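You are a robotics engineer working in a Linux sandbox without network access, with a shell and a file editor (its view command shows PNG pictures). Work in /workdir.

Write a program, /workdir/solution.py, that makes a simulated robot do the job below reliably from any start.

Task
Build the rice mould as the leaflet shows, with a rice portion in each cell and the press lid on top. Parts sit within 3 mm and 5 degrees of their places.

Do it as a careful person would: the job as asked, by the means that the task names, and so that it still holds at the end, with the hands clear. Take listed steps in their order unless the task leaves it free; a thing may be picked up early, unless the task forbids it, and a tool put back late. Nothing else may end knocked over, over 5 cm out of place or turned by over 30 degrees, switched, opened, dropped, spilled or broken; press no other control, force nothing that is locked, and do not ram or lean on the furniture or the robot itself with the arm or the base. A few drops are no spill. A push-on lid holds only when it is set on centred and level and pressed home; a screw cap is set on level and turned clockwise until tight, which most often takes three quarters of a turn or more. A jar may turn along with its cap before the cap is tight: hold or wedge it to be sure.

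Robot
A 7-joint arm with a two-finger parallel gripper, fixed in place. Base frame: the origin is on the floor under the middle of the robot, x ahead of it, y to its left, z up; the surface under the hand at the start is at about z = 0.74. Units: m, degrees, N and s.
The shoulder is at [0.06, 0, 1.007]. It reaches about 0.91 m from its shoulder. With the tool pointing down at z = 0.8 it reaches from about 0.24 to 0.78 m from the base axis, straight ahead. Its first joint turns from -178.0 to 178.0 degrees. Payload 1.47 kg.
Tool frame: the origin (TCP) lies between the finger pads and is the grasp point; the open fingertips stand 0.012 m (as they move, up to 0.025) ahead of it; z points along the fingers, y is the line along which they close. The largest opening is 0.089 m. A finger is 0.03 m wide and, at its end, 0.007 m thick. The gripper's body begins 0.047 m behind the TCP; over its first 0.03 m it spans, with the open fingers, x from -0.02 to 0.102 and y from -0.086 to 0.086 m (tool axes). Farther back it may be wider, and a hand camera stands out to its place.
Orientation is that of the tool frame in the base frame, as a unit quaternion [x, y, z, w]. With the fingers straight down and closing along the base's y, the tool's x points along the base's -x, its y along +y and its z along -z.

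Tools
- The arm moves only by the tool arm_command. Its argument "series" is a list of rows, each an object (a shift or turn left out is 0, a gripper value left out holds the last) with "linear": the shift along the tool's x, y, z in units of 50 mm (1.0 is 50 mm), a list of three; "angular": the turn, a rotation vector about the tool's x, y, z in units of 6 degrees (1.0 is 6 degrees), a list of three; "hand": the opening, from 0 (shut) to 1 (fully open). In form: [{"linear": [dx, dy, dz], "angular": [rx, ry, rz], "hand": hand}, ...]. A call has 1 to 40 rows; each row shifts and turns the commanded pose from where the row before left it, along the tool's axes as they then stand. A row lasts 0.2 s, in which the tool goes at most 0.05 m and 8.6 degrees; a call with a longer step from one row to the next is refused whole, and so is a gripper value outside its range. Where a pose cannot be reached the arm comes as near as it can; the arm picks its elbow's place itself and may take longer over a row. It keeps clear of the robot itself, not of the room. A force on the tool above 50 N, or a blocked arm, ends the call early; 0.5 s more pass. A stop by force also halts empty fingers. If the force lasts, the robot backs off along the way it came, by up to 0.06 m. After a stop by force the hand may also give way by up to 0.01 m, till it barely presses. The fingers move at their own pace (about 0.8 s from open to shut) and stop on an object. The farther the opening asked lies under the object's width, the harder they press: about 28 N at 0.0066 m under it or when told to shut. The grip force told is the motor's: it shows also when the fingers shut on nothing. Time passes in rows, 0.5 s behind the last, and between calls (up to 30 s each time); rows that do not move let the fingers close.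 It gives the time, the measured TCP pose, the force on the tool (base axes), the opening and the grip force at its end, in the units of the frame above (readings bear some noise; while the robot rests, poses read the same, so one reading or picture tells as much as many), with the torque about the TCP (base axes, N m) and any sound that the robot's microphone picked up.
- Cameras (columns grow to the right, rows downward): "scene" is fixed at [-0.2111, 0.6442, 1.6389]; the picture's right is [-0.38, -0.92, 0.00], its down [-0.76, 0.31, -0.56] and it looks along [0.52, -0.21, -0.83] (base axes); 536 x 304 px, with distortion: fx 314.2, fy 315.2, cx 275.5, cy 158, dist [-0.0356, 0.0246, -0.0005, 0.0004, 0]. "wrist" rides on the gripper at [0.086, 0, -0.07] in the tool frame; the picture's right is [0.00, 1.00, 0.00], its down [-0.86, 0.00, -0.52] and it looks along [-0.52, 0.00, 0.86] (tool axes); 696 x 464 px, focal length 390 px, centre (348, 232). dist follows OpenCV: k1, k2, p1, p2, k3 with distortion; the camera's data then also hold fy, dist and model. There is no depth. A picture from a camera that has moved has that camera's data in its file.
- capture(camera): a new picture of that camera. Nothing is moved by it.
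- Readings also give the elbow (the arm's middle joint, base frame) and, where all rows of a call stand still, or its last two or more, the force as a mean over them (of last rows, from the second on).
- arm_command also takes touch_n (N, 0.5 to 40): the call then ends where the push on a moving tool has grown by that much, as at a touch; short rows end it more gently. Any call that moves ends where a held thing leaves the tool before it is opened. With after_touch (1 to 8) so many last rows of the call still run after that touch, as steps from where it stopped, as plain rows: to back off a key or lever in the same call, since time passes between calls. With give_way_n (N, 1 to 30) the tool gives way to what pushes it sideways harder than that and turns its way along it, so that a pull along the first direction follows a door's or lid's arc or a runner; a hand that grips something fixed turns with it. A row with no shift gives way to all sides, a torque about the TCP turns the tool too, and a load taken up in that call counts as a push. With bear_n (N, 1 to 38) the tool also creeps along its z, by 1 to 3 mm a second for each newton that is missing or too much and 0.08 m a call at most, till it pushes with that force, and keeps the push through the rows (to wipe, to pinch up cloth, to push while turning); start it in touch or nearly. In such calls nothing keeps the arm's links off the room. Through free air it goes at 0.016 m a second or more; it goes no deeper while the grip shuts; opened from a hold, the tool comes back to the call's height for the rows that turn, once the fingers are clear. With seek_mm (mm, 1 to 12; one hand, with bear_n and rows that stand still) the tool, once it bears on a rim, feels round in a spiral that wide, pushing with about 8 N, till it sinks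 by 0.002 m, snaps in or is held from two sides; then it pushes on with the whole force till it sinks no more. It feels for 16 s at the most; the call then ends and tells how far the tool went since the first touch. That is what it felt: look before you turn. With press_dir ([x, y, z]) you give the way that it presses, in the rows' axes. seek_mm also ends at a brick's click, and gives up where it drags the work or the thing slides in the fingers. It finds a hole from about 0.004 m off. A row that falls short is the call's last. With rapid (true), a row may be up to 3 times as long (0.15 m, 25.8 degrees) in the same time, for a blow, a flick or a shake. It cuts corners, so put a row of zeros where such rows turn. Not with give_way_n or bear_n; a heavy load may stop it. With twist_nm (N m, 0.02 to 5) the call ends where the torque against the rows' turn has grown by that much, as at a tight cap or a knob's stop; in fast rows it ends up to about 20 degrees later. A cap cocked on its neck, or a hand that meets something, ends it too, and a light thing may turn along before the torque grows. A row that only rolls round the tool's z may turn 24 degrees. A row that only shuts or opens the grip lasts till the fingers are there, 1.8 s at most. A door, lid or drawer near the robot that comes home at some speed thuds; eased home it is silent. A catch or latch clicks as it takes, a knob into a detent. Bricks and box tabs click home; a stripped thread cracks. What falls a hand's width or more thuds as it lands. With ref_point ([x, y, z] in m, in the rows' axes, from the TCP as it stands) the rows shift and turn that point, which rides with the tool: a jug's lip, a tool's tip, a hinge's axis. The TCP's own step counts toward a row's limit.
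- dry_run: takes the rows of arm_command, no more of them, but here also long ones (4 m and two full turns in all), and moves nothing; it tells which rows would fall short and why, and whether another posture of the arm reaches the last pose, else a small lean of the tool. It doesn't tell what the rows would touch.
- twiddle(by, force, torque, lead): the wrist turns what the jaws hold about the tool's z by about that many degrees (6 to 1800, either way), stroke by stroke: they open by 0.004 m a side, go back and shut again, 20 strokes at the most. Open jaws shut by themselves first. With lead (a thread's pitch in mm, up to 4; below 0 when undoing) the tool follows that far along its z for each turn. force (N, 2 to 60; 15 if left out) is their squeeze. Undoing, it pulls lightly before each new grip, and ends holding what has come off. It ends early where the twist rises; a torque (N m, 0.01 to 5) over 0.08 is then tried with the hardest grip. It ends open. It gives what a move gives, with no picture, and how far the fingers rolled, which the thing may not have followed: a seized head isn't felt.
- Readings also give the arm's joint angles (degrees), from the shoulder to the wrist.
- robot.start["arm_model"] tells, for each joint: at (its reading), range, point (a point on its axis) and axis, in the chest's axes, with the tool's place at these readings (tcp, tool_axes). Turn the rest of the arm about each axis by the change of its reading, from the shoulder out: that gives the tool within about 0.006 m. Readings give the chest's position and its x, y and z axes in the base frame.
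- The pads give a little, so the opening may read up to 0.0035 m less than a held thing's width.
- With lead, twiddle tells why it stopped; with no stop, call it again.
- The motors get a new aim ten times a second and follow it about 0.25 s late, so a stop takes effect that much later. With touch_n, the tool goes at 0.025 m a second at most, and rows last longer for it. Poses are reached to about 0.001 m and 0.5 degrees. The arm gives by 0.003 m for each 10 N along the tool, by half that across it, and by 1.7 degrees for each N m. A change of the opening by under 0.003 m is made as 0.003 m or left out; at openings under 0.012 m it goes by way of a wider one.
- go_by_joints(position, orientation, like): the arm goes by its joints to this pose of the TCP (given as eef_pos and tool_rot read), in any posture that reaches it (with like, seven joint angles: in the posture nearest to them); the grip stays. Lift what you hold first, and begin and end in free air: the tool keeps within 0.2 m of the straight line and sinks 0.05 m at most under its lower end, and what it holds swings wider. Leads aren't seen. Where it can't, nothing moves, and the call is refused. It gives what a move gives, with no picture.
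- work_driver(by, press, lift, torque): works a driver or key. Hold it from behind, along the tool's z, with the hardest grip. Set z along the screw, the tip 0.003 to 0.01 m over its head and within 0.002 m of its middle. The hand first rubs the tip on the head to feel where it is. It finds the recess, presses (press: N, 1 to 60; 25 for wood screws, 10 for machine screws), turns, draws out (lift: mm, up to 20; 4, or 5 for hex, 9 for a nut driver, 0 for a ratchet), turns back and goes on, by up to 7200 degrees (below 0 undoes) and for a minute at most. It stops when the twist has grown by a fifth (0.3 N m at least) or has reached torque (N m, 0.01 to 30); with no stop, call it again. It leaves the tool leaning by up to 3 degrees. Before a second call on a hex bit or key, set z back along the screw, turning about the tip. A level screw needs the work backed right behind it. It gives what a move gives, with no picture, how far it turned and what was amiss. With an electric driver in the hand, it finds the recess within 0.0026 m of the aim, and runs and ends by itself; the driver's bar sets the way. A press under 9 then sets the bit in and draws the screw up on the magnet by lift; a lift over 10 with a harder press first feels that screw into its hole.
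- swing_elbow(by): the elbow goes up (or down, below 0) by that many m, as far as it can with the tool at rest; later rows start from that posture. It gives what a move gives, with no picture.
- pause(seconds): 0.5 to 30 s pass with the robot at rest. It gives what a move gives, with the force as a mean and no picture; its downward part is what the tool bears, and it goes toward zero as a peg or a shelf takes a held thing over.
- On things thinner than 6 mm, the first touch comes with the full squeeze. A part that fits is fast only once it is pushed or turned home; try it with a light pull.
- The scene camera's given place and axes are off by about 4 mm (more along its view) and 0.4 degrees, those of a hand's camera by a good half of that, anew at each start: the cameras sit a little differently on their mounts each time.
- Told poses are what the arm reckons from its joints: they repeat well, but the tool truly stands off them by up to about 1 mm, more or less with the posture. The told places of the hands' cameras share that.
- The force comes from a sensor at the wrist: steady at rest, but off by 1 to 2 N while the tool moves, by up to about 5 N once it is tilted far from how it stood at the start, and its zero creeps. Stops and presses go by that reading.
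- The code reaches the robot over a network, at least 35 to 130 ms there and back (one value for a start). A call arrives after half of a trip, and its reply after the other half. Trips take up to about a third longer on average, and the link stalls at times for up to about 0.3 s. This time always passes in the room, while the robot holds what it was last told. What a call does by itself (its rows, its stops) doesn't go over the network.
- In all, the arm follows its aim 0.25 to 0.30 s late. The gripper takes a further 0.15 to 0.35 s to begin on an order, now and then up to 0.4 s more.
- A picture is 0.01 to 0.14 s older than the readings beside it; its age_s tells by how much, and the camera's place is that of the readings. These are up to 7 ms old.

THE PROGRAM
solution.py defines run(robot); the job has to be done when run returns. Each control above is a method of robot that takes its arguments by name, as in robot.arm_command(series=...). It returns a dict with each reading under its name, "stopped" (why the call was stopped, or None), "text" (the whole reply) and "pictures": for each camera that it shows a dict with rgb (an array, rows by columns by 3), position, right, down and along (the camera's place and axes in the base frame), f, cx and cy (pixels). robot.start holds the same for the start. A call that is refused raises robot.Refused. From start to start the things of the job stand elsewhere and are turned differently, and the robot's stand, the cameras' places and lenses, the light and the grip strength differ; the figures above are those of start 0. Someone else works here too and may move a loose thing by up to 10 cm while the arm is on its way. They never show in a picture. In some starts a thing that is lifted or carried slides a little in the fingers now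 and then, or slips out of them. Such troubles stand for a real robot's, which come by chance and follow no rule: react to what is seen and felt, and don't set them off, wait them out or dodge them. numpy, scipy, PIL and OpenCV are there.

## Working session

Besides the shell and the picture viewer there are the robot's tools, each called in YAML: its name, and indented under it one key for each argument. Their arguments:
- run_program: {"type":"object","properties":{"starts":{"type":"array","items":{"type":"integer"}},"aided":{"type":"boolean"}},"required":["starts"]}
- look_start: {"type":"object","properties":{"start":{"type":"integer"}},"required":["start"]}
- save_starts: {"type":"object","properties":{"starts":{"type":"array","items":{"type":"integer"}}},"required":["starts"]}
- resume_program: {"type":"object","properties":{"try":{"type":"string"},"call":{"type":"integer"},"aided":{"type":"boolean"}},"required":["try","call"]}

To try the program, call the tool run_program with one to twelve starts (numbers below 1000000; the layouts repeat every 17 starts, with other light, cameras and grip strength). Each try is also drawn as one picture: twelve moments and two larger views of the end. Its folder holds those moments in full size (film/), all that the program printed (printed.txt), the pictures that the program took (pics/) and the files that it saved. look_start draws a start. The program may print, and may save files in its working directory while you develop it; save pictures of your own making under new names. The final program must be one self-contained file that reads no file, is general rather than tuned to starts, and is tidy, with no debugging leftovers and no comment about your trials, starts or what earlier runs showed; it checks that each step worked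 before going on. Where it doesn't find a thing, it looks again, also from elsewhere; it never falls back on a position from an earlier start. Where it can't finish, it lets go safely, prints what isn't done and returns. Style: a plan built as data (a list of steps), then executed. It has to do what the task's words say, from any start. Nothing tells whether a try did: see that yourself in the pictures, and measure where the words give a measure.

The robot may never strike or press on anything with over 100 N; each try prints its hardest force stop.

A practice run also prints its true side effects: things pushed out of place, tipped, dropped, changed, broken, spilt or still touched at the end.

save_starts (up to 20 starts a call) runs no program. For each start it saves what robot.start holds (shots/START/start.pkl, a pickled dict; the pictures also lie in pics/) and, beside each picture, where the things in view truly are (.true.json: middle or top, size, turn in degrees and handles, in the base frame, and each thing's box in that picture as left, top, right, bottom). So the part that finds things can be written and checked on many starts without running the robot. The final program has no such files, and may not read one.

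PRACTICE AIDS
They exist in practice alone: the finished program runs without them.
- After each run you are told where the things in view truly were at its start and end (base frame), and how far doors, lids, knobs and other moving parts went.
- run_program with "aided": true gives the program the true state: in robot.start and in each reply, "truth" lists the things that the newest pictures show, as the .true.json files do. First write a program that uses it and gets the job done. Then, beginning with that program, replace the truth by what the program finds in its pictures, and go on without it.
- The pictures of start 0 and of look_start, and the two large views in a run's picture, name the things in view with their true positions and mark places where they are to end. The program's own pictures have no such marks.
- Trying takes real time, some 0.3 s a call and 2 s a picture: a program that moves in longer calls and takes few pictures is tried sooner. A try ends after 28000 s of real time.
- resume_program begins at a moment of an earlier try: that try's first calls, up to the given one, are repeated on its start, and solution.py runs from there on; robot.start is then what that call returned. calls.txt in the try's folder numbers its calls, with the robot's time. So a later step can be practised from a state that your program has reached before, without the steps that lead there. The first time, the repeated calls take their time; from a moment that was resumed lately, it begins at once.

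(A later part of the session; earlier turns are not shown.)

run_program:
  starts: [0,1,2,3,6,9,10,13]
  aided: true

```text
start 0: the program ran to its end; ended at 166 s after 121 calls; force stops 0; side effects: none; picture: runs/012_start0/film.png
truly, at the start (base frame, m): mould base middle [0.353, 0.315, 0.753], turned -56.0 degrees; slotted wall middle [0.33, 0.713, 0.765], turned -55.0 degrees; slotted wall middle [0.261, 0.631, 0.765], turned 149.0 degrees; divider middle [0.121, 0.64, 0.772], turned -46.0 degrees; divider middle [0.146, 0.614, 0.772], turned -46.0 degrees; divider middle [0.171, 0.588, 0.772], turned -46.0 degrees; divider middle [0.196, 0.562, 0.772], turned -46.0 degrees; divider middle [0.221, 0.536, 0.772], turned -46.0 degrees; divider middle [0.246, 0.51, 0.772], turned -46.0 degrees; rice portion middle [0.645, 0.139, 0.76], turned -18.0 degrees; rice portion middle [0.711, 0.117, 0.76], turned -18.0 degrees; rice portion middle [0.778, 0.096, 0.76], turned -18.0 degrees; rice portion middle [0.703, 0.206, 0.76], turned -18.0 degrees; rice portion middle [0.77, 0.185, 0.76], turned -18.0 degrees; press lid middle [0.536, 0.483, 0.764], turned 118.0 degrees; red tray middle [0.724, 0.156, 0.745], turned -18.0 degrees
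truly, at the end (base frame, m): mould base middle [0.353, 0.315, 0.753], turned -56.0 degrees; slotted wall middle [0.382, 0.335, 0.781], turned -56.0 degrees; slotted wall middle [0.324, 0.295, 0.781], turned 124.0 degrees; divider middle [0.118, 0.643, 0.772], turned -46.0 degrees; divider middle [0.143, 0.617, 0.772], turned -46.0 degrees; divider middle [0.168, 0.591, 0.772], turned -46.0 degrees; divider middle [0.195, 0.565, 0.772], turned -46.0 degrees; divider middle [0.289, 0.411, 0.786], turned -55.0 degrees; divider middle [0.417, 0.22, 0.786], turned -56.0 degrees; rice portion middle [0.778, 0.096, 0.76], turned -18.0 degrees; press lid middle [0.536, 0.483, 0.764], turned 118.0 degrees; divider rack middle [0.181, 0.577, 0.751], turned -46.0 degrees
12 5
  72.6   confirm 1.00 1 [0.65 1.95 0.00 | 0.00 0.00 -0.05] T(-1.4 -0.8 0.0 yaw -0 tilt 0)
  78.8   grip 0.0119 27.4 [-0.5, 0.7, 0.3] [0.54 -0.56 0.10 | -0.08 -0.05 -0.28]
  85.1   inhand 0.0119 27.6 T(-0.4 -0.4 -7.0 yaw 0 tilt 1)
  85.1   held 0.98 [0.82 0.17 -6.19 | 0.00 -0.08 0.25]
  85.1   track [0.98] [-0.00 -0.45 0.00 | 0.00 0.00 0.15] [-0.40 -0.35 0.00 | 0.00 0.00 0.09]
  88.2   inhand 0.0119 28.0 T(-1.6 -1.1 0.1 yaw -0 tilt 1)
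  88.2   held 1.00 [-0.01 -0.00 -0.31 | 0.00 0.90 -0.03]
  88.2   track [1.] [0.00 0.32 0.00 | 0.00 0.00 0.01] [-0.24 0.05 -0.00 | 0.00 0.00 -0.04]
  91.6   seat 0 [-0.14 -0.17 0.11 | 0.01 -0.14 0.11] [-0.4, -0.3, 0.1] [0.17, 0.1, 0.05]
  94.9   placed T(-1.3 -0.8 0.0 yaw -0 tilt 0)
  94.9 == divider 1
  94.9 grasp divider r 0.542 0 0 0
 101.5   confirm 1.00 2 [-1.14 0.91 0.00 | 0.00 0.00 -0.81] T(0.1 -1.2 0.0 yaw 1 tilt 0)
 106.5   grip 0.0041 25.7 [-0.2, -0.1, 0.0] [-0.35 0.14 0.25 | 0.04 -0.11 -0.05]
 113.1   inhand 0.0041 25.2 T(-0.0 -0.2 0.3 yaw 0 tilt 0)
 113.1   held 1.00 [-0.31 0.16 0.56 | 0.00 -0.01 -0.02]
 113.1   track [0.99 0.99 1.  ] [0.21 0.76 0.00 | 0.00 0.00 -0.02] [0.10 0.69 -0.00 | 0.00 0.00 -0.08] [0.32 0.83 0.00 | 0.00 0.00 0.05]
 119.4   seat 0 [0.79 0.10 -0.21 | -0.22 -0.08 -0.16] [-0.1, 0.1, 0.4] [-0.01, -0.01, 0.0]
 122.3   placed T(-0.2 -0.7 0.0 yaw -0 tilt 0)
 122.3 == divider 2
 122.3 grasp divider r 0.558 0 0 0
 127.8 AIM OFF [0.24 1.62 0.34 | 0.11 0.04 0.15]
 127.8   confirm 0.90 2 [-1.46 0.95 0.00 | 0.00 0.00 -0.15] T(0.9 -0.5 0.0 yaw -0 tilt 0)
 133.7   grip 0.0041 25.5 [-0.1, -0.1, -0.1] [-0.13 -1.59 0.23 | 0.04 -0.11 -0.00]
 140.1   inhand 0.0041 25.6 T(0.5 -1.3 0.3 yaw 0 tilt 0)
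 140.1   held 1.00 [0.10 0.16 0.46 | 0.00 -0.01 -0.02]
 140.1   track [1.   0.98 1.  ] [-0.32 -1.36 0.00 | 0.00 0.00 0.05] [-0.53 -1.26 0.00 | 0.00 0.00 -0.11] [-0.11 -1.45 0.00 | 0.00 0.00 0.21]
 146.4   seat 0 [0.32 -0.25 -0.23 | -0.00 -0.01 0.07] [-0.1, -0.1, 0.1] [0.01, -0.01, 0.0]
 149.5   placed T(-0.3 -0.9 0.0 yaw 1 tilt 0)
 149.5 == divider 3
 149.5 grasp divider r 0.577 0 0 0
 155.6   confirm 0.76 0 [1.07 -3.36 0.00 | 0.00 0.00 -0.16] T(-1.8 0.9 0.0 yaw -0 tilt 6)
 160.9   grip 0.0041 25.6 [1.2, -0.9, 0.1] [-0.11 0.75 0.13 | -0.26 0.02 0.09]
 162.4 STOPPED stopped in row 1: the held thing left the tool; the commanded pose is now the measured one [0.1912, 0.5617, 0.843] 0.0
 162.4 TROUBLE a move was stopped: stopped in row 1: the held thing left the tool; the commanded pose is now the measured one
DROPPED

start 1: the program ran to its end; ended at 417 s after 312 calls; force stops 0; side effects: none; picture: runs/012_start1/film.png
truly, at the start (base frame, m): mould base middle [0.38, 0.035, 0.753], turned -142.0 degrees; slotted wall middle [0.673, 0.37, 0.765], turned -74.0 degrees; slotted wall middle [0.585, 0.39, 0.765], turned 95.0 degrees; divider middle [0.407, 0.403, 0.772], turned -84.0 degrees; divider middle [0.411, 0.367, 0.772], turned -84.0 degrees; divider middle [0.415, 0.332, 0.772], turned -84.0 degrees; divider middle [0.419, 0.296, 0.772], turned -84.0 degrees; divider middle [0.423, 0.26, 0.772], turned -84.0 degrees; divider middle [0.427, 0.224, 0.772], turned -84.0 degrees; rice portion middle [0.587, -0.19, 0.76], turned -124.0 degrees; rice portion middle [0.547, -0.248, 0.76], turned -124.0 degrees; rice portion middle [0.508, -0.305, 0.76], turned -124.0 degrees; rice portion middle [0.635, -0.265, 0.76], turned -124.0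 degrees; rice portion middle [0.596, -0.322, 0.76], turned -124.0 degrees; press lid middle [0.628, 0.047, 0.764], turned -104.0 degrees; red tray middle [0.581, -0.271, 0.745], turned -124.0 degrees
truly, at the end (base frame, m): mould base middle [0.38, 0.035, 0.753], turned -142.0 degrees; slotted wall middle [0.359, 0.063, 0.781], turned 38.0 degrees; press lid middle [0.381, 0.035, 0.824], turned -142.0 degrees; divider rack middle [0.416, 0.318, 0.751], turned -83.0 degrees

start 2: the program ran to its end; ended at 425 s after 310 calls; force stops 0; side effects: none; picture: runs/012_start2/film.png
truly, at the start (base frame, m): mould base middle [0.534, -0.006, 0.753], turned -73.0 degrees; slotted wall middle [0.775, 0.32, 0.765], turned -91.0 degrees; slotted wall middle [0.66, 0.345, 0.765], turned 85.0 degrees; divider middle [0.561, 0.385, 0.772], turned -101.0 degrees; divider middle [0.554, 0.35, 0.772], turned -101.0 degrees; divider middle [0.547, 0.315, 0.772], turned -101.0 degrees; divider middle [0.54, 0.279, 0.772], turned -101.0 degrees; divider middle [0.533, 0.244, 0.772], turned -101.0 degrees; divider middle [0.526, 0.209, 0.772], turned -101.0 degrees; rice portion middle [0.538, -0.263, 0.76], turned -114.0 degrees; rice portion middle [0.51, -0.327, 0.76], turned -114.0 degrees; rice portion middle [0.481, -0.391, 0.76], turned -114.0 degrees; rice portion middle [0.599, -0.328, 0.76], turned -114.0 degrees; rice portion middle [0.57, -0.392, 0.76], turned -114.0 degrees; press lid middle [0.75, 0.013, 0.764], turned -103.0 degrees; red tray middle [0.547, -0.344, 0.745], turned -114.0 degrees
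truly, at the end (base frame, m): mould base middle [0.534, -0.006, 0.753], turned -73.0 degrees; slotted wall middle [0.5, -0.016, 0.781], turned 107.0 degrees; slotted wall middle [0.568, 0.005, 0.781], turned -73.0 degrees; divider middle [0.5, 0.104, 0.786], turned -72.0 degrees; press lid middle [0.534, -0.005, 0.824], turned 107.0 degrees; divider rack middle [0.543, 0.296, 0.751], turned -101.0 degrees; red tray middle [0.547, -0.344, 0.745], turned -114.0 degrees

start 3: the program ran to its end; ended at 513 s after 347 calls; force stops 0; side effects: md press is still touched; picture: runs/012_start3/film.png
truly, at the start (base frame, m): mould base middle [0.493, -0.064, 0.753], turned 10.0 degrees; slotted wall middle [0.716, 0.339, 0.765], turned -90.0 degrees; slotted wall middle [0.615, 0.339, 0.765], turned 74.0 degrees; divider middle [0.457, 0.39, 0.772], turned -77.0 degrees; divider middle [0.466, 0.355, 0.772], turned -77.0 degrees; divider middle [0.474, 0.32, 0.772], turned -77.0 degrees; divider middle [0.482, 0.285, 0.772], turned -77.0 degrees; divider middle [0.491, 0.25, 0.772], turned -77.0 degrees; divider middle [0.499, 0.215, 0.772], turned -77.0 degrees; rice portion middle [0.537, -0.236, 0.76], turned -91.0 degrees; rice portion middle [0.536, -0.306, 0.76], turned -91.0 degrees; rice portion middle [0.535, -0.376, 0.76], turned -91.0 degrees; rice portion middle [0.618, -0.272, 0.76], turned -91.0 degrees; rice portion middle [0.617, -0.342, 0.76], turned -91.0 degrees; press lid middle [0.585, 0.105, 0.764], turned -10.0 degrees; red tray middle [0.577, -0.307, 0.745], turned -91.0 degrees
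truly, at the end (base frame, m): mould base middle [0.493, -0.064, 0.753], turned 10.0 degrees; slotted wall middle [0.499, -0.099, 0.781], turned -170.0 degrees; slotted wall middle [0.488, -0.03, 0.781], turned 10.0 degrees; divider middle [0.38, -0.084, 0.786], turned -170.0 degrees; press lid middle [0.494, -0.06, 0.83], turned 10.0 degrees; red tray middle [0.577, -0.307, 0.745], turned -91.0 degrees; divider rack middle [0.478, 0.301, 0.751], turned -77.0 degrees; mould leaflet middle [0.941, -0.071, 0.873], turned -102.0 degrees
r None 4.5
 386.3   placed T(1.7 0.9 -0.5 yaw -0 tilt 0)
 386.3 == rice portion 5
 386.3 grasp rice r 0.659 0 0 0
 393.6   confirm rice 1 [3.20 -0.22 0.00 | 0.00 0.00 -4.27] T(2.5 -1.6 0.0 yaw -3 tilt 0)
 398.8   grip 0.032 3.5 [0.0, 0.1, 0.6] [-0.16 -0.24 -0.08 | 0.11 0.35 0.02]
 406.1   inhand 0.032 3.6 T(0.1 0.4 1.0 yaw -0 tilt 1)
 406.1   track [1. 1. 1.] [-0.27 -0.63 0.00 | 0.00 0.00 0.01] [-0.28 -0.76 0.00 | 0.00 0.00 0.00] [-0.27 -0.50 0.00 | 0.00 0.00 0.02]
 410.1   lower None 3.5
 414.5   placed T(0.2 0.3 -0.5 yaw 1 tilt 0)
 414.5 == press lid
 414.5 grasp lid r 0.537 0 0 0
 419.4   confirm 0.99 2 [0.40 0.42 0.00 | 0.00 0.00 -0.04] T(1.3 -0.6 0.0 yaw 0 tilt 0)
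 425.0   grip 0.0221 26.0 [0.3, 0.5, 0.9] [0.09 0.12 -0.39 | -0.24 -0.09 0.07]
 429.7   inhand 0.0221 25.6 T(1.3 -0.2 -0.1 yaw 0 tilt 0)
 429.7   held 0.95 [0.03 2.51 5.47 | -0.00 0.34 -0.08]
 429.7   track [1.   0.94 1.  ] [1.37 0.56 0.00 | 0.00 0.00 -0.21] [1.43 0.54 0.00 | 0.00 0.00 -0.25] [1.32 0.58 0.00 | 0.00 0.00 -0.17]
 434.2   seat 0 [-0.15 0.26 -5.96 | 0.03 -0.00 0.05] [-0.1, -0.2, -1.8] [-0.02, -0.06, -0.01]
 441.6   seat 0.0015 [-0.26 0.85 -5.86 | 0.03 -0.00 0.05] [0.2, 0.0, -2.2] [-0.05, 0.01, -0.01]
 454.1   seat 0.003 [0.29 0.03 -6.07 | -0.44 0.07 0.17] [-0.1, -0.3, -1.1] [0.0, -0.08, -0.03]
 455.0 TROUBLE the lid does not go in
 458.9   inhand 0.0221 26.3 T(1.6 -3.0 -5.8 yaw 0 tilt 0)
 458.9   held 0.94 [0.00 0.84 2.43 | -0.00 0.06 0.05]
 458.9   track [1.   0.93 1.  ] [0.08 0.18 0.00 | 0.00 0.00 0.01] [0.12 0.30 0.00 | 0.00 0.00 0.04] [0.04 0.06 0.00 | 0.00 0.00 -0.02]
 464.0   seat 0 [0.12 0.14 -8.28 | 0.04 -0.05 0.13] [0.1, -0.2, -1.7] [-0.01, -0.01, -0.01]
 471.3   seat 0.0015 [-0.14 -0.11 -8.28 | 0.04 -0.05 0.13] [0.1, -0.2, -1.8] [-0.01, -0.01, -0.01]
 483.7   seat 0.003 [0.42 -1.03 -8.49 | -0.20 0.04 -0.21] [0.0, -0.1, -1.7] [-0.01, -0.03, -0.01]
 484.6 TROUBLE the lid does not go in
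 487.6   inhand 0.0221 25.9 T(1.2 -4.1 -7.4 yaw 0 tilt 0)
 487.6   held 0.94 [0.00 0.94 2.45 | 0.00 0.16 0.01]
 487.6   track [1.   0.87 1.  ] [0.22 -0.14 0.00 | 0.00 0.00 -0.09] [0.13 -0.08 0.00 | 0.00 0.00 -0.02] [0.31 -0.19 0.00 | 0.00 0.00 -0.16]
 491.7   seat 0 [0.55 -0.74 -15.23 | 0.13 0.35 -0.09] [-0.3, -0.1, 0.0] [0.02, 0.01, 0.01]
 498.9   seat 0.0015 [-0.08 0.26 -10.12 | -0.31 0.19 0.03] [-0.4, -0.3, -0.8] [0.03, -0.14, -0.01]
 511.4   seat 0.003 [0.04 0.18 -10.03 | -0.18 -0.02 0.03] [-0.2, -0.5, -1.2] [0.01, 0.13, -0.02]
 512.3 TROUBLE the lid does not go in
Not done: press lid

start 6: the program ran to its end; ended at 122 s after 78 calls; force stops 0; side effects: none; picture: runs/012_start6/film.png
truly, at the start (base frame, m): mould base middle [0.534, 0.026, 0.753], turned -22.0 degrees; slotted wall middle [0.853, 0.356, 0.765], turned -112.0 degrees; slotted wall middle [0.735, 0.375, 0.765], turned 89.0 degrees; divider middle [0.602, 0.425, 0.772], turned -127.0 degrees; divider middle [0.58, 0.396, 0.772], turned -127.0 degrees; divider middle [0.559, 0.367, 0.772], turned -127.0 degrees; divider middle [0.538, 0.338, 0.772], turned -127.0 degrees; divider middle [0.516, 0.309, 0.772], turned -127.0 degrees; divider middle [0.495, 0.28, 0.772], turned -127.0 degrees; rice portion middle [0.667, -0.174, 0.76], turned -110.0 degrees; rice portion middle [0.642, -0.24, 0.76], turned -110.0 degrees; rice portion middle [0.618, -0.305, 0.76], turned -110.0 degrees; rice portion middle [0.731, -0.235, 0.76], turned -110.0 degrees; rice portion middle [0.707, -0.301, 0.76], turned -110.0 degrees; press lid middle [0.785, 0.081, 0.764], turned -82.0 degrees; red tray middle [0.681, -0.254, 0.745], turned -110.0 degrees
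truly, at the end (base frame, m): mould base middle [0.534, 0.026, 0.753], turned -22.0 degrees; slotted wall middle [0.522, -0.006, 0.781], turned 158.0 degrees; slotted wall middle [0.548, 0.058, 0.781], turned -22.0 degrees; divider middle [0.602, 0.425, 0.772], turned -127.0 degrees; divider middle [0.58, 0.396, 0.772], turned -127.0 degrees; divider middle [0.559, 0.367, 0.772], turned -127.0 degrees; divider middle [0.538, 0.338, 0.772], turned -127.0 degrees; divider middle [0.516, 0.309, 0.772], turned -127.0 degrees; divider middle [0.495, 0.28, 0.772], turned -127.0 degrees; rice portion middle [0.667, -0.174, 0.76], turned -110.0 degrees; rice portion middle [0.642, -0.24, 0.76], turned -110.0 degrees; rice portion middle [0.618, -0.305, 0.76], turned -110.0 degrees; rice portion middle [0.731, -0.235, 0.76], turned -110.0 degrees; rice portion middle [0.707, -0.301, 0.76], turned -110.0 degrees; press lid middle [0.785, 0.081, 0.764], turned -82.0 degrees; divider rack middle [0.548, 0.353, 0.751], turned -127.0 degrees
   0.0 == find the base
   4.9 survey {'base': [1.0]}
  22.1 cal [0.49 0.60 -2.03 | 0.49 -0.23 0.05] [533.97 27.11 766.00 | 0.00 0.00 157.90]
  22.1 == find the parts
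  46.7 survey {'wall': [1.0, 0.83], 'rack': [0.98], 'rice': [1.0, 0.84, 0.78, 0.74, 0.7, 0.68], 'lid': [1.0]}
  46.7 == wall 1
  46.7 grasp wall r 0.772 0 12 10
  54.9   confirm 1.00 1 [-1.16 -0.29 0.00 | 0.00 0.00 -0.03] T(-1.0 -0.6 0.0 yaw -0 tilt 0)
  60.4   grip 0.0119 26.9 [0.2, 0.4, 1.0] [0.96 -0.10 0.03 | 0.07 -0.09 -0.02]
  68.4   inhand 0.0119 26.6 T(-0.9 -0.5 -32.3 yaw -0 tilt 4)
  68.4   held 0.37 [0.07 0.79 -12.76 | -0.01 5.56 -0.17]
  68.4 TROUBLE the wall does not sit in the fingers as it should
  70.8   inhand 0.0119 26.6 T(-0.3 -0.6 -31.9 yaw -0 tilt 4)
  70.8   held 0.73 [1.61 0.28 -20.28 | -0.01 11.98 -0.40]
  70.8   track [0.96] [-0.09 0.21 0.00 | 0.00 0.00 0.03]
  74.2   inhand 0.0119 26.7 T(3.6 -0.6 -12.9 yaw -0 tilt 2)
  74.2   held 0.96 [1.46 -0.37 -12.00 | 0.00 -1.90 -0.03]
  74.2   track [0.99] [0.00 0.09 0.00 | 0.00 0.00 -0.07]
  77.3   seat 0 [1.71 -0.25 -4.61 | 0.16 -0.16 -0.20] [0.3, -0.1, 0.0] [0.03, 0.17, -0.03]
  84.6   seat 0.0015 [0.76 0.16 -0.68 | -0.00 0.22 0.39] [-0.7, 0.2, 0.7] [0.02, 0.14, -0.01]
  88.0   placed T(1.3 -0.8 0.0 yaw 0 tilt 0)
  88.0 == wall 2
  88.0 grasp wall r 0.869 0.07 18 20
  96.1 AIM OFF [0.62 1.19 -1.04 | -0.16 0.07 0.04]
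  96.1   confirm 0.99 1 [-0.04 0.22 0.00 | 0.00 0.00 -0.01] T(0.6 1.1 0.0 yaw -0 tilt 0)
 102.2   grip 0.0119 26.6 [1.0, 0.0, 3.7] [0.41 -0.59 -0.14 | -0.07 -0.01 -0.06]
 110.7   inhand 0.0119 27.3 T(-0.9 0.0 -0.9 yaw 0 tilt 0)
 110.7   held 0.96 [0.17 0.05 -0.89 | -0.00 -1.19 -0.11]
 110.7   track [0.93] [0.00 -0.26 0.00 | 0.00 0.00 -0.02] [-0.13 -0.60 0.00 | 0.00 0.00 -0.27]
 114.7   inhand 0.0119 26.4 T(-2.1 0.6 -5.5 yaw 0 tilt 3)
 114.7   held 0.98 [-2.12 0.03 -5.08 | 0.00 -2.76 -0.05]
 114.7   track [1.] [-0.00 0.11 0.00 | 0.00 0.00 -0.09] [-0.04 -0.06 0.00 | 0.00 0.00 -0.19]
 118.2   seat 0 [0.43 -0.24 0.06 | -0.07 0.40 -0.14] [-0.8, -0.6, 2.7] [0.16, 0.36, -0.02]
 121.7   placed T(-1.4 0.0 0.0 yaw 0 tilt 0)
 121.7 == divider 1
 121.7 TROUBLE there is no way to take the divider
 121.7 TROUBLE there is no way to take the divider
 121.7 TROUBLE there is no way to take the divider
Not done: divider 1

start 9: the program ran to its end; ended at 156 s after 89 calls; force stops 0; side effects: none; picture: runs/012_start9/film.png
truly, at the start (base frame, m): mould base middle [0.671, -0.049, 0.753], turned -100.0 degrees; slotted wall middle [0.893, 0.226, 0.765], turned -88.0 degrees; slotted wall middle [0.811, 0.294, 0.765], turned 68.0 degrees; divider middle [0.662, 0.341, 0.772], turned -96.0 degrees; divider middle [0.659, 0.305, 0.772], turned -96.0 degrees; divider middle [0.655, 0.269, 0.772], turned -96.0 degrees; divider middle [0.651, 0.234, 0.772], turned -96.0 degrees; divider middle [0.647, 0.198, 0.772], turned -96.0 degrees; divider middle [0.644, 0.162, 0.772], turned -96.0 degrees; rice portion middle [0.545, -0.293, 0.76], turned -87.0 degrees; rice portion middle [0.548, -0.363, 0.76], turned -87.0 degrees; rice portion middle [0.552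, -0.433, 0.76], turned -87.0 degrees; rice portion middle [0.628, -0.324, 0.76], turned -87.0 degrees; rice portion middle [0.632, -0.394, 0.76], turned -87.0 degrees; press lid middle [0.86, -0.074, 0.764], turned -95.0 degrees
truly, at the end (base frame, m): mould base middle [0.671, -0.049, 0.753], turned -100.0 degrees; slotted wall middle [0.925, 0.227, 0.746], turned -88.0 degrees; slotted wall middle [0.706, -0.055, 0.781], turned -100.0 degrees; divider middle [0.655, 0.269, 0.772], turned -96.0 degrees; divider middle [0.651, 0.234, 0.772], turned -96.0 degrees; divider middle [0.647, 0.198, 0.772], turned -96.0 degrees; divider middle [0.644, 0.162, 0.772], turned -96.0 degrees; rice portion middle [0.545, -0.293, 0.76], turned -87.0 degrees; rice portion middle [0.548, -0.363, 0.76], turned -87.0 degrees; rice portion middle [0.552, -0.433, 0.76], turned -87.0 degrees; rice portion middle [0.628, -0.324, 0.76], turned -87.0 degrees; rice portion middle [0.632, -0.394, 0.76], turned -87.0 degrees; press lid middle [0.86, -0.074, 0.764], turned -95.0 degrees; divider rack middle [0.653, 0.251, 0.751], turned -96.0 degrees; mould leaflet middle [1.071, -0.155, 0.873], turned -87.0 degrees
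   0.0 == find the base
   4.5 survey {'base': [1.0]}
  25.8 cal [0.84 -1.67 -5.28 | -0.30 0.07 -0.05] [671.13 -49.92 766.00 | 0.00 0.00 79.65]
  25.8 == find the parts
  53.3 survey {'wall': [1.0, 1.0], 'rack': [0.84], 'rice': [0.99, 0.96, 0.94, 0.9, 0.9], 'lid': [0.98]}
  53.3 == wall 1
  53.3 grasp wall r 0.805 0 30 5
  64.3   confirm 1.00 1 [0.27 -0.43 0.00 | 0.00 0.00 -0.02] T(1.7 0.3 0.0 yaw -0 tilt 0)
  70.9   grip 0.0119 27.9 [0.5, 0.4, 0.7] [-0.08 -0.60 0.44 | 0.12 -0.17 -0.11]
  83.3   inhand 0.0119 28.2 T(-0.5 -0.1 0.5 yaw -1 tilt 0)
  83.3   held 1.00 [0.53 0.01 1.24 | 0.00 0.22 -0.08]
  83.3   track [1.] [0.49 0.18 0.00 | 0.00 0.00 -0.08]
  86.6   inhand 0.0119 28.0 T(-1.1 0.0 -0.7 yaw 0 tilt 0)
  86.6   held 1.00 [-0.02 0.01 0.09 | 0.00 -0.39 0.02]
  86.6   track [1.] [-0.00 0.09 0.00 | 0.00 0.00 0.09]
  90.9   seat 0 [0.69 -0.12 -0.48 | 0.05 0.11 0.06] [0.2, 0.0, 0.1] [-0.01, 0.01, -0.02]
  94.4   placed T(-0.8 0.5 0.0 yaw 0 tilt 0)
  94.4 == wall 2
  94.4 grasp wall r 0.862 0 0 50
 102.2   confirm 0.97 2 [-0.53 0.13 0.00 | 0.00 0.00 0.04] T(-1.1 0.1 0.0 yaw 0 tilt 0)
 107.6 TROUBLE the fingers met something on their way to the wall
 107.6 grasp wall r 0.863 0 0 50
 111.2 AIM OFF [0.10 1.68 -0.04 | -0.12 -0.09 0.09]
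 111.2   confirm 0.70 0 [4.96 6.41 0.00 | 0.00 0.00 0.03] T(-5.9 0.7 0.0 yaw 0 tilt 0)
 111.2 TROUBLE the wall is not where it was
 137.7 survey {'wall': [1.0]}
 137.7 grasp wall r 0.869 0 0 55
 148.7   confirm 0.98 2 [-0.82 -0.15 0.00 | 0.00 0.00 0.13] T(-0.4 1.1 0.0 yaw 0 tilt 0)
 155.0 TROUBLE the fingers met something on their way to the wall
Not done: wall 2
 156.1 AIM OFF [0.08 3.68 -1.02 | 0.17 -0.15 -0.06]

start 10: the program ran to its end; ended at 456 s after 328 calls; force stops 0; side effects: none; picture: runs/012_start10/film.png
truly, at the start (base frame, m): mould base middle [0.526, -0.09, 0.753], turned -50.0 degrees; slotted wall middle [0.766, 0.162, 0.765], turned -93.0 degrees; slotted wall middle [0.718, 0.193, 0.765], turned 88.0 degrees; divider middle [0.512, 0.285, 0.772], turned -61.0 degrees; divider middle [0.53, 0.253, 0.772], turned -61.0 degrees; divider middle [0.548, 0.222, 0.772], turned -61.0 degrees; divider middle [0.565, 0.19, 0.772], turned -61.0 degrees; divider middle [0.583, 0.159, 0.772], turned -61.0 degrees; divider middle [0.601, 0.128, 0.772], turned -61.0 degrees; rice portion middle [0.555, -0.38, 0.76], turned -74.0 degrees; rice portion middle [0.575, -0.448, 0.76], turned -74.0 degrees; rice portion middle [0.594, -0.515, 0.76], turned -74.0 degrees; rice portion middle [0.644, -0.391, 0.76], turned -74.0 degrees; rice portion middle [0.663, -0.458, 0.76], turned -74.0 degrees; press lid middle [0.815, -0.126, 0.764], turned -101.0 degrees; divider rack middle [0.556, 0.206, 0.751], turned -61.0 degrees
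truly, at the end (base frame, m): mould base middle [0.526, -0.09, 0.753], turned -50.0 degrees; slotted wall middle [0.499, -0.114, 0.781], turned 130.0 degrees; slotted wall middle [0.553, -0.068, 0.781], turned -50.0 degrees; press lid middle [0.528, -0.093, 0.824], turned 130.0 degrees; divider rack middle [0.557, 0.205, 0.751], turned -60.0 degrees; red tray middle [0.614, -0.436, 0.745], turned -74.0 degrees

start 13: the program ran to its end; ended at 195 s after 133 calls; force stops 0; side effects: none; picture: runs/012_start13/film.png
truly, at the start (base frame, m): mould base middle [0.585, 0.058, 0.753], turned -92.0 degrees; slotted wall middle [0.738, 0.395, 0.765], turned -61.0 degrees; slotted wall middle [0.627, 0.375, 0.765], turned 85.0 degrees; divider middle [0.512, 0.432, 0.772], turned -79.0 degrees; divider middle [0.518, 0.396, 0.772], turned -79.0 degrees; divider middle [0.525, 0.361, 0.772], turned -79.0 degrees; divider middle [0.532, 0.325, 0.772], turned -79.0 degrees; divider middle [0.538, 0.29, 0.772], turned -79.0 degrees; divider middle [0.545, 0.255, 0.772], turned -79.0 degrees; rice portion middle [0.494, -0.222, 0.76], turned -81.0 degrees; rice portion middle [0.505, -0.291, 0.76], turned -81.0 degrees; rice portion middle [0.515, -0.36, 0.76], turned -81.0 degrees; rice portion middle [0.581, -0.244, 0.76], turned -81.0 degrees; rice portion middle [0.591, -0.313, 0.76], turned -81.0 degrees; press lid middle [0.739, 0.005, 0.764], turned -100.0 degrees; divider rack middle [0.528, 0.343, 0.751], turned -79.0 degrees
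truly, at the end (base frame, m): mould base middle [0.585, 0.058, 0.753], turned -92.0 degrees; slotted wall middle [0.62, 0.057, 0.781], turned -92.0 degrees; slotted wall middle [0.55, 0.06, 0.781], turned 88.0 degrees; divider middle [0.512, 0.431, 0.772], turned -80.0 degrees; divider middle [0.519, 0.395, 0.772], turned -80.0 degrees; divider middle [0.525, 0.36, 0.772], turned -80.0 degrees; divider middle [0.532, 0.323, 0.772], turned -80.0 degrees; divider middle [0.59, 0.174, 0.786], turned -92.0 degrees; divider middle [0.581, -0.056, 0.786], turned -93.0 degrees; rice portion middle [0.494, -0.222, 0.76], turned -81.0 degrees; rice portion middle [0.505, -0.291, 0.76], turned -81.0 degrees; rice portion middle [0.515, -0.36, 0.76], turned -81.0 degrees; rice portion middle [0.581, -0.244, 0.76], turned -81.0 degrees; rice portion middle [0.591, -0.313, 0.76], turned -81.0 degrees; press lid middle [0.739, 0.005, 0.764], turned -100.0 degrees; divider rack middle [0.529, 0.342, 0.751], turned -80.0 degrees
0.06 0.00 | 0.00 0.00 0.00] [0.09 0.20 0.00 | 0.00 0.00 0.05]
 109.6   inhand 0.0122 20.4 T(0.1 -0.2 -0.2 yaw 0 tilt 0)
 109.6   held 1.00 [-0.12 0.04 0.19 | 0.00 0.28 0.01]
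 109.6   track [0.86] [-0.00 -0.03 0.00 | 0.00 0.00 0.02] [0.06 0.32 0.00 | 0.00 0.00 -0.11]
 113.2   seat 0 [0.61 0.66 -0.78 | -0.00 -0.02 -0.08] [-0.3, 0.0, 0.2] [0.06, -0.04, 0.01]
 116.7   placed T(-0.2 0.8 0.0 yaw 0 tilt 0)
 116.7 == divider 1
 116.7 grasp divider r 0.547 0 0 0
 123.1   confirm 0.97 2 [-0.66 1.06 0.00 | 0.00 0.00 -0.82] T(-0.6 -0.5 0.0 yaw 1 tilt 0)
 128.4   grip 0.0038 18.9 [-0.3, 0.3, 0.4] [0.00 0.07 -0.10 | -0.22 -0.13 -0.17]
 134.0   inhand 0.0038 18.6 T(-0.2 0.4 0.1 yaw 0 tilt 0)
 134.0   held 0.90 [0.09 0.33 0.19 | 0.01 -0.00 -0.05]
 134.0   track [0.99 1.   1.  ] [0.15 -0.18 0.00 | 0.00 0.00 0.15] [0.38 0.04 -0.00 | 0.00 0.00 0.10] [-0.09 -0.40 0.00 | 0.00 0.00 0.21]
 136.9   seat 0 [1.35 -0.34 -37.99 | -0.24 0.11 -0.19] [-0.4, 0.2, 0.6] [-0.04, -0.04, 0.01]
 144.9   seat 0.0015 [0.38 0.30 -0.29 | 0.10 -0.24 0.27] [-0.1, 0.4, 1.0] [-0.05, 0.01, 0.01]
 148.3   placed T(-0.9 -0.6 0.0 yaw -1 tilt 0)
 148.3 == divider 2
 148.3 grasp divider r 0.559 0 0 0
 155.4   confirm 1.00 2 [-0.84 1.83 0.00 | 0.00 0.00 -0.66] T(-0.1 -0.9 0.0 yaw 1 tilt 0)
 161.0   grip 0.0038 18.6 [-0.2, 0.3, 0.4] [-0.60 0.12 0.30 | 0.12 -0.10 -0.01]
 166.2   inhand 0.0038 18.3 T(-0.4 -0.0 0.6 yaw 0 tilt 0)
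 166.2   held 0.88 [-0.61 0.31 0.80 | 0.01 -0.00 -0.04]
 166.2   track [0.92 0.96 1.  ] [0.10 -0.06 0.00 | 0.00 0.00 -0.05] [-0.03 0.30 0.00 | 0.00 0.00 -0.11] [0.22 -0.42 0.00 | 0.00 0.00 0.00]
 172.8   seat 0 [0.53 -0.16 -0.61 | -0.24 0.00 -0.10] [0.0, 0.2, 0.9] [-0.03, 0.02, 0.01]
 176.3   placed T(-1.1 -0.7 0.0 yaw 0 tilt 0)
 176.3 == divider 3
 176.3 grasp divider r 0.572 0 0 0
 182.7   confirm 1.00 2 [-0.85 2.13 0.00 | 0.00 0.00 -0.71] T(-0.6 0.3 0.0 yaw -0 tilt 0)
 188.3   grip 0.0038 18.7 [-0.1, 0.2, 0.4] [0.27 0.15 0.30 | 0.23 0.02 -0.05]
 191.0 SWING STOPPED t: 191.0
eef_pos: [0.5317, 0.3237, 0.8761]
tool_rot: [0.996, 0.088, 0.0, -0.002]
wrist_force: [-0.1, 0.4, 0.1]
ft_torque: [-0.05, -0.02, 0.0]
grip_width: 0.0
grasp_force: 16.9
joint angles: [33.6, 24.5, 0.8, 99.9, -0.2, 55.6, 24.4]
elbow: [0.1999, 0.094, 1.252]
chest position: [-0.0, -0.0001, 1.0071]
chest axes: [[1.0, 0.0, 0.0], [0.0, 1.0, 0.0], [0.0, 0.0, 1.0]]
stopped: the held thing left the t
 191.0 TROUBLE the arm was stopped on its way: the held thing left the tool; the commanded pose is now the measured one
DROPPED
```

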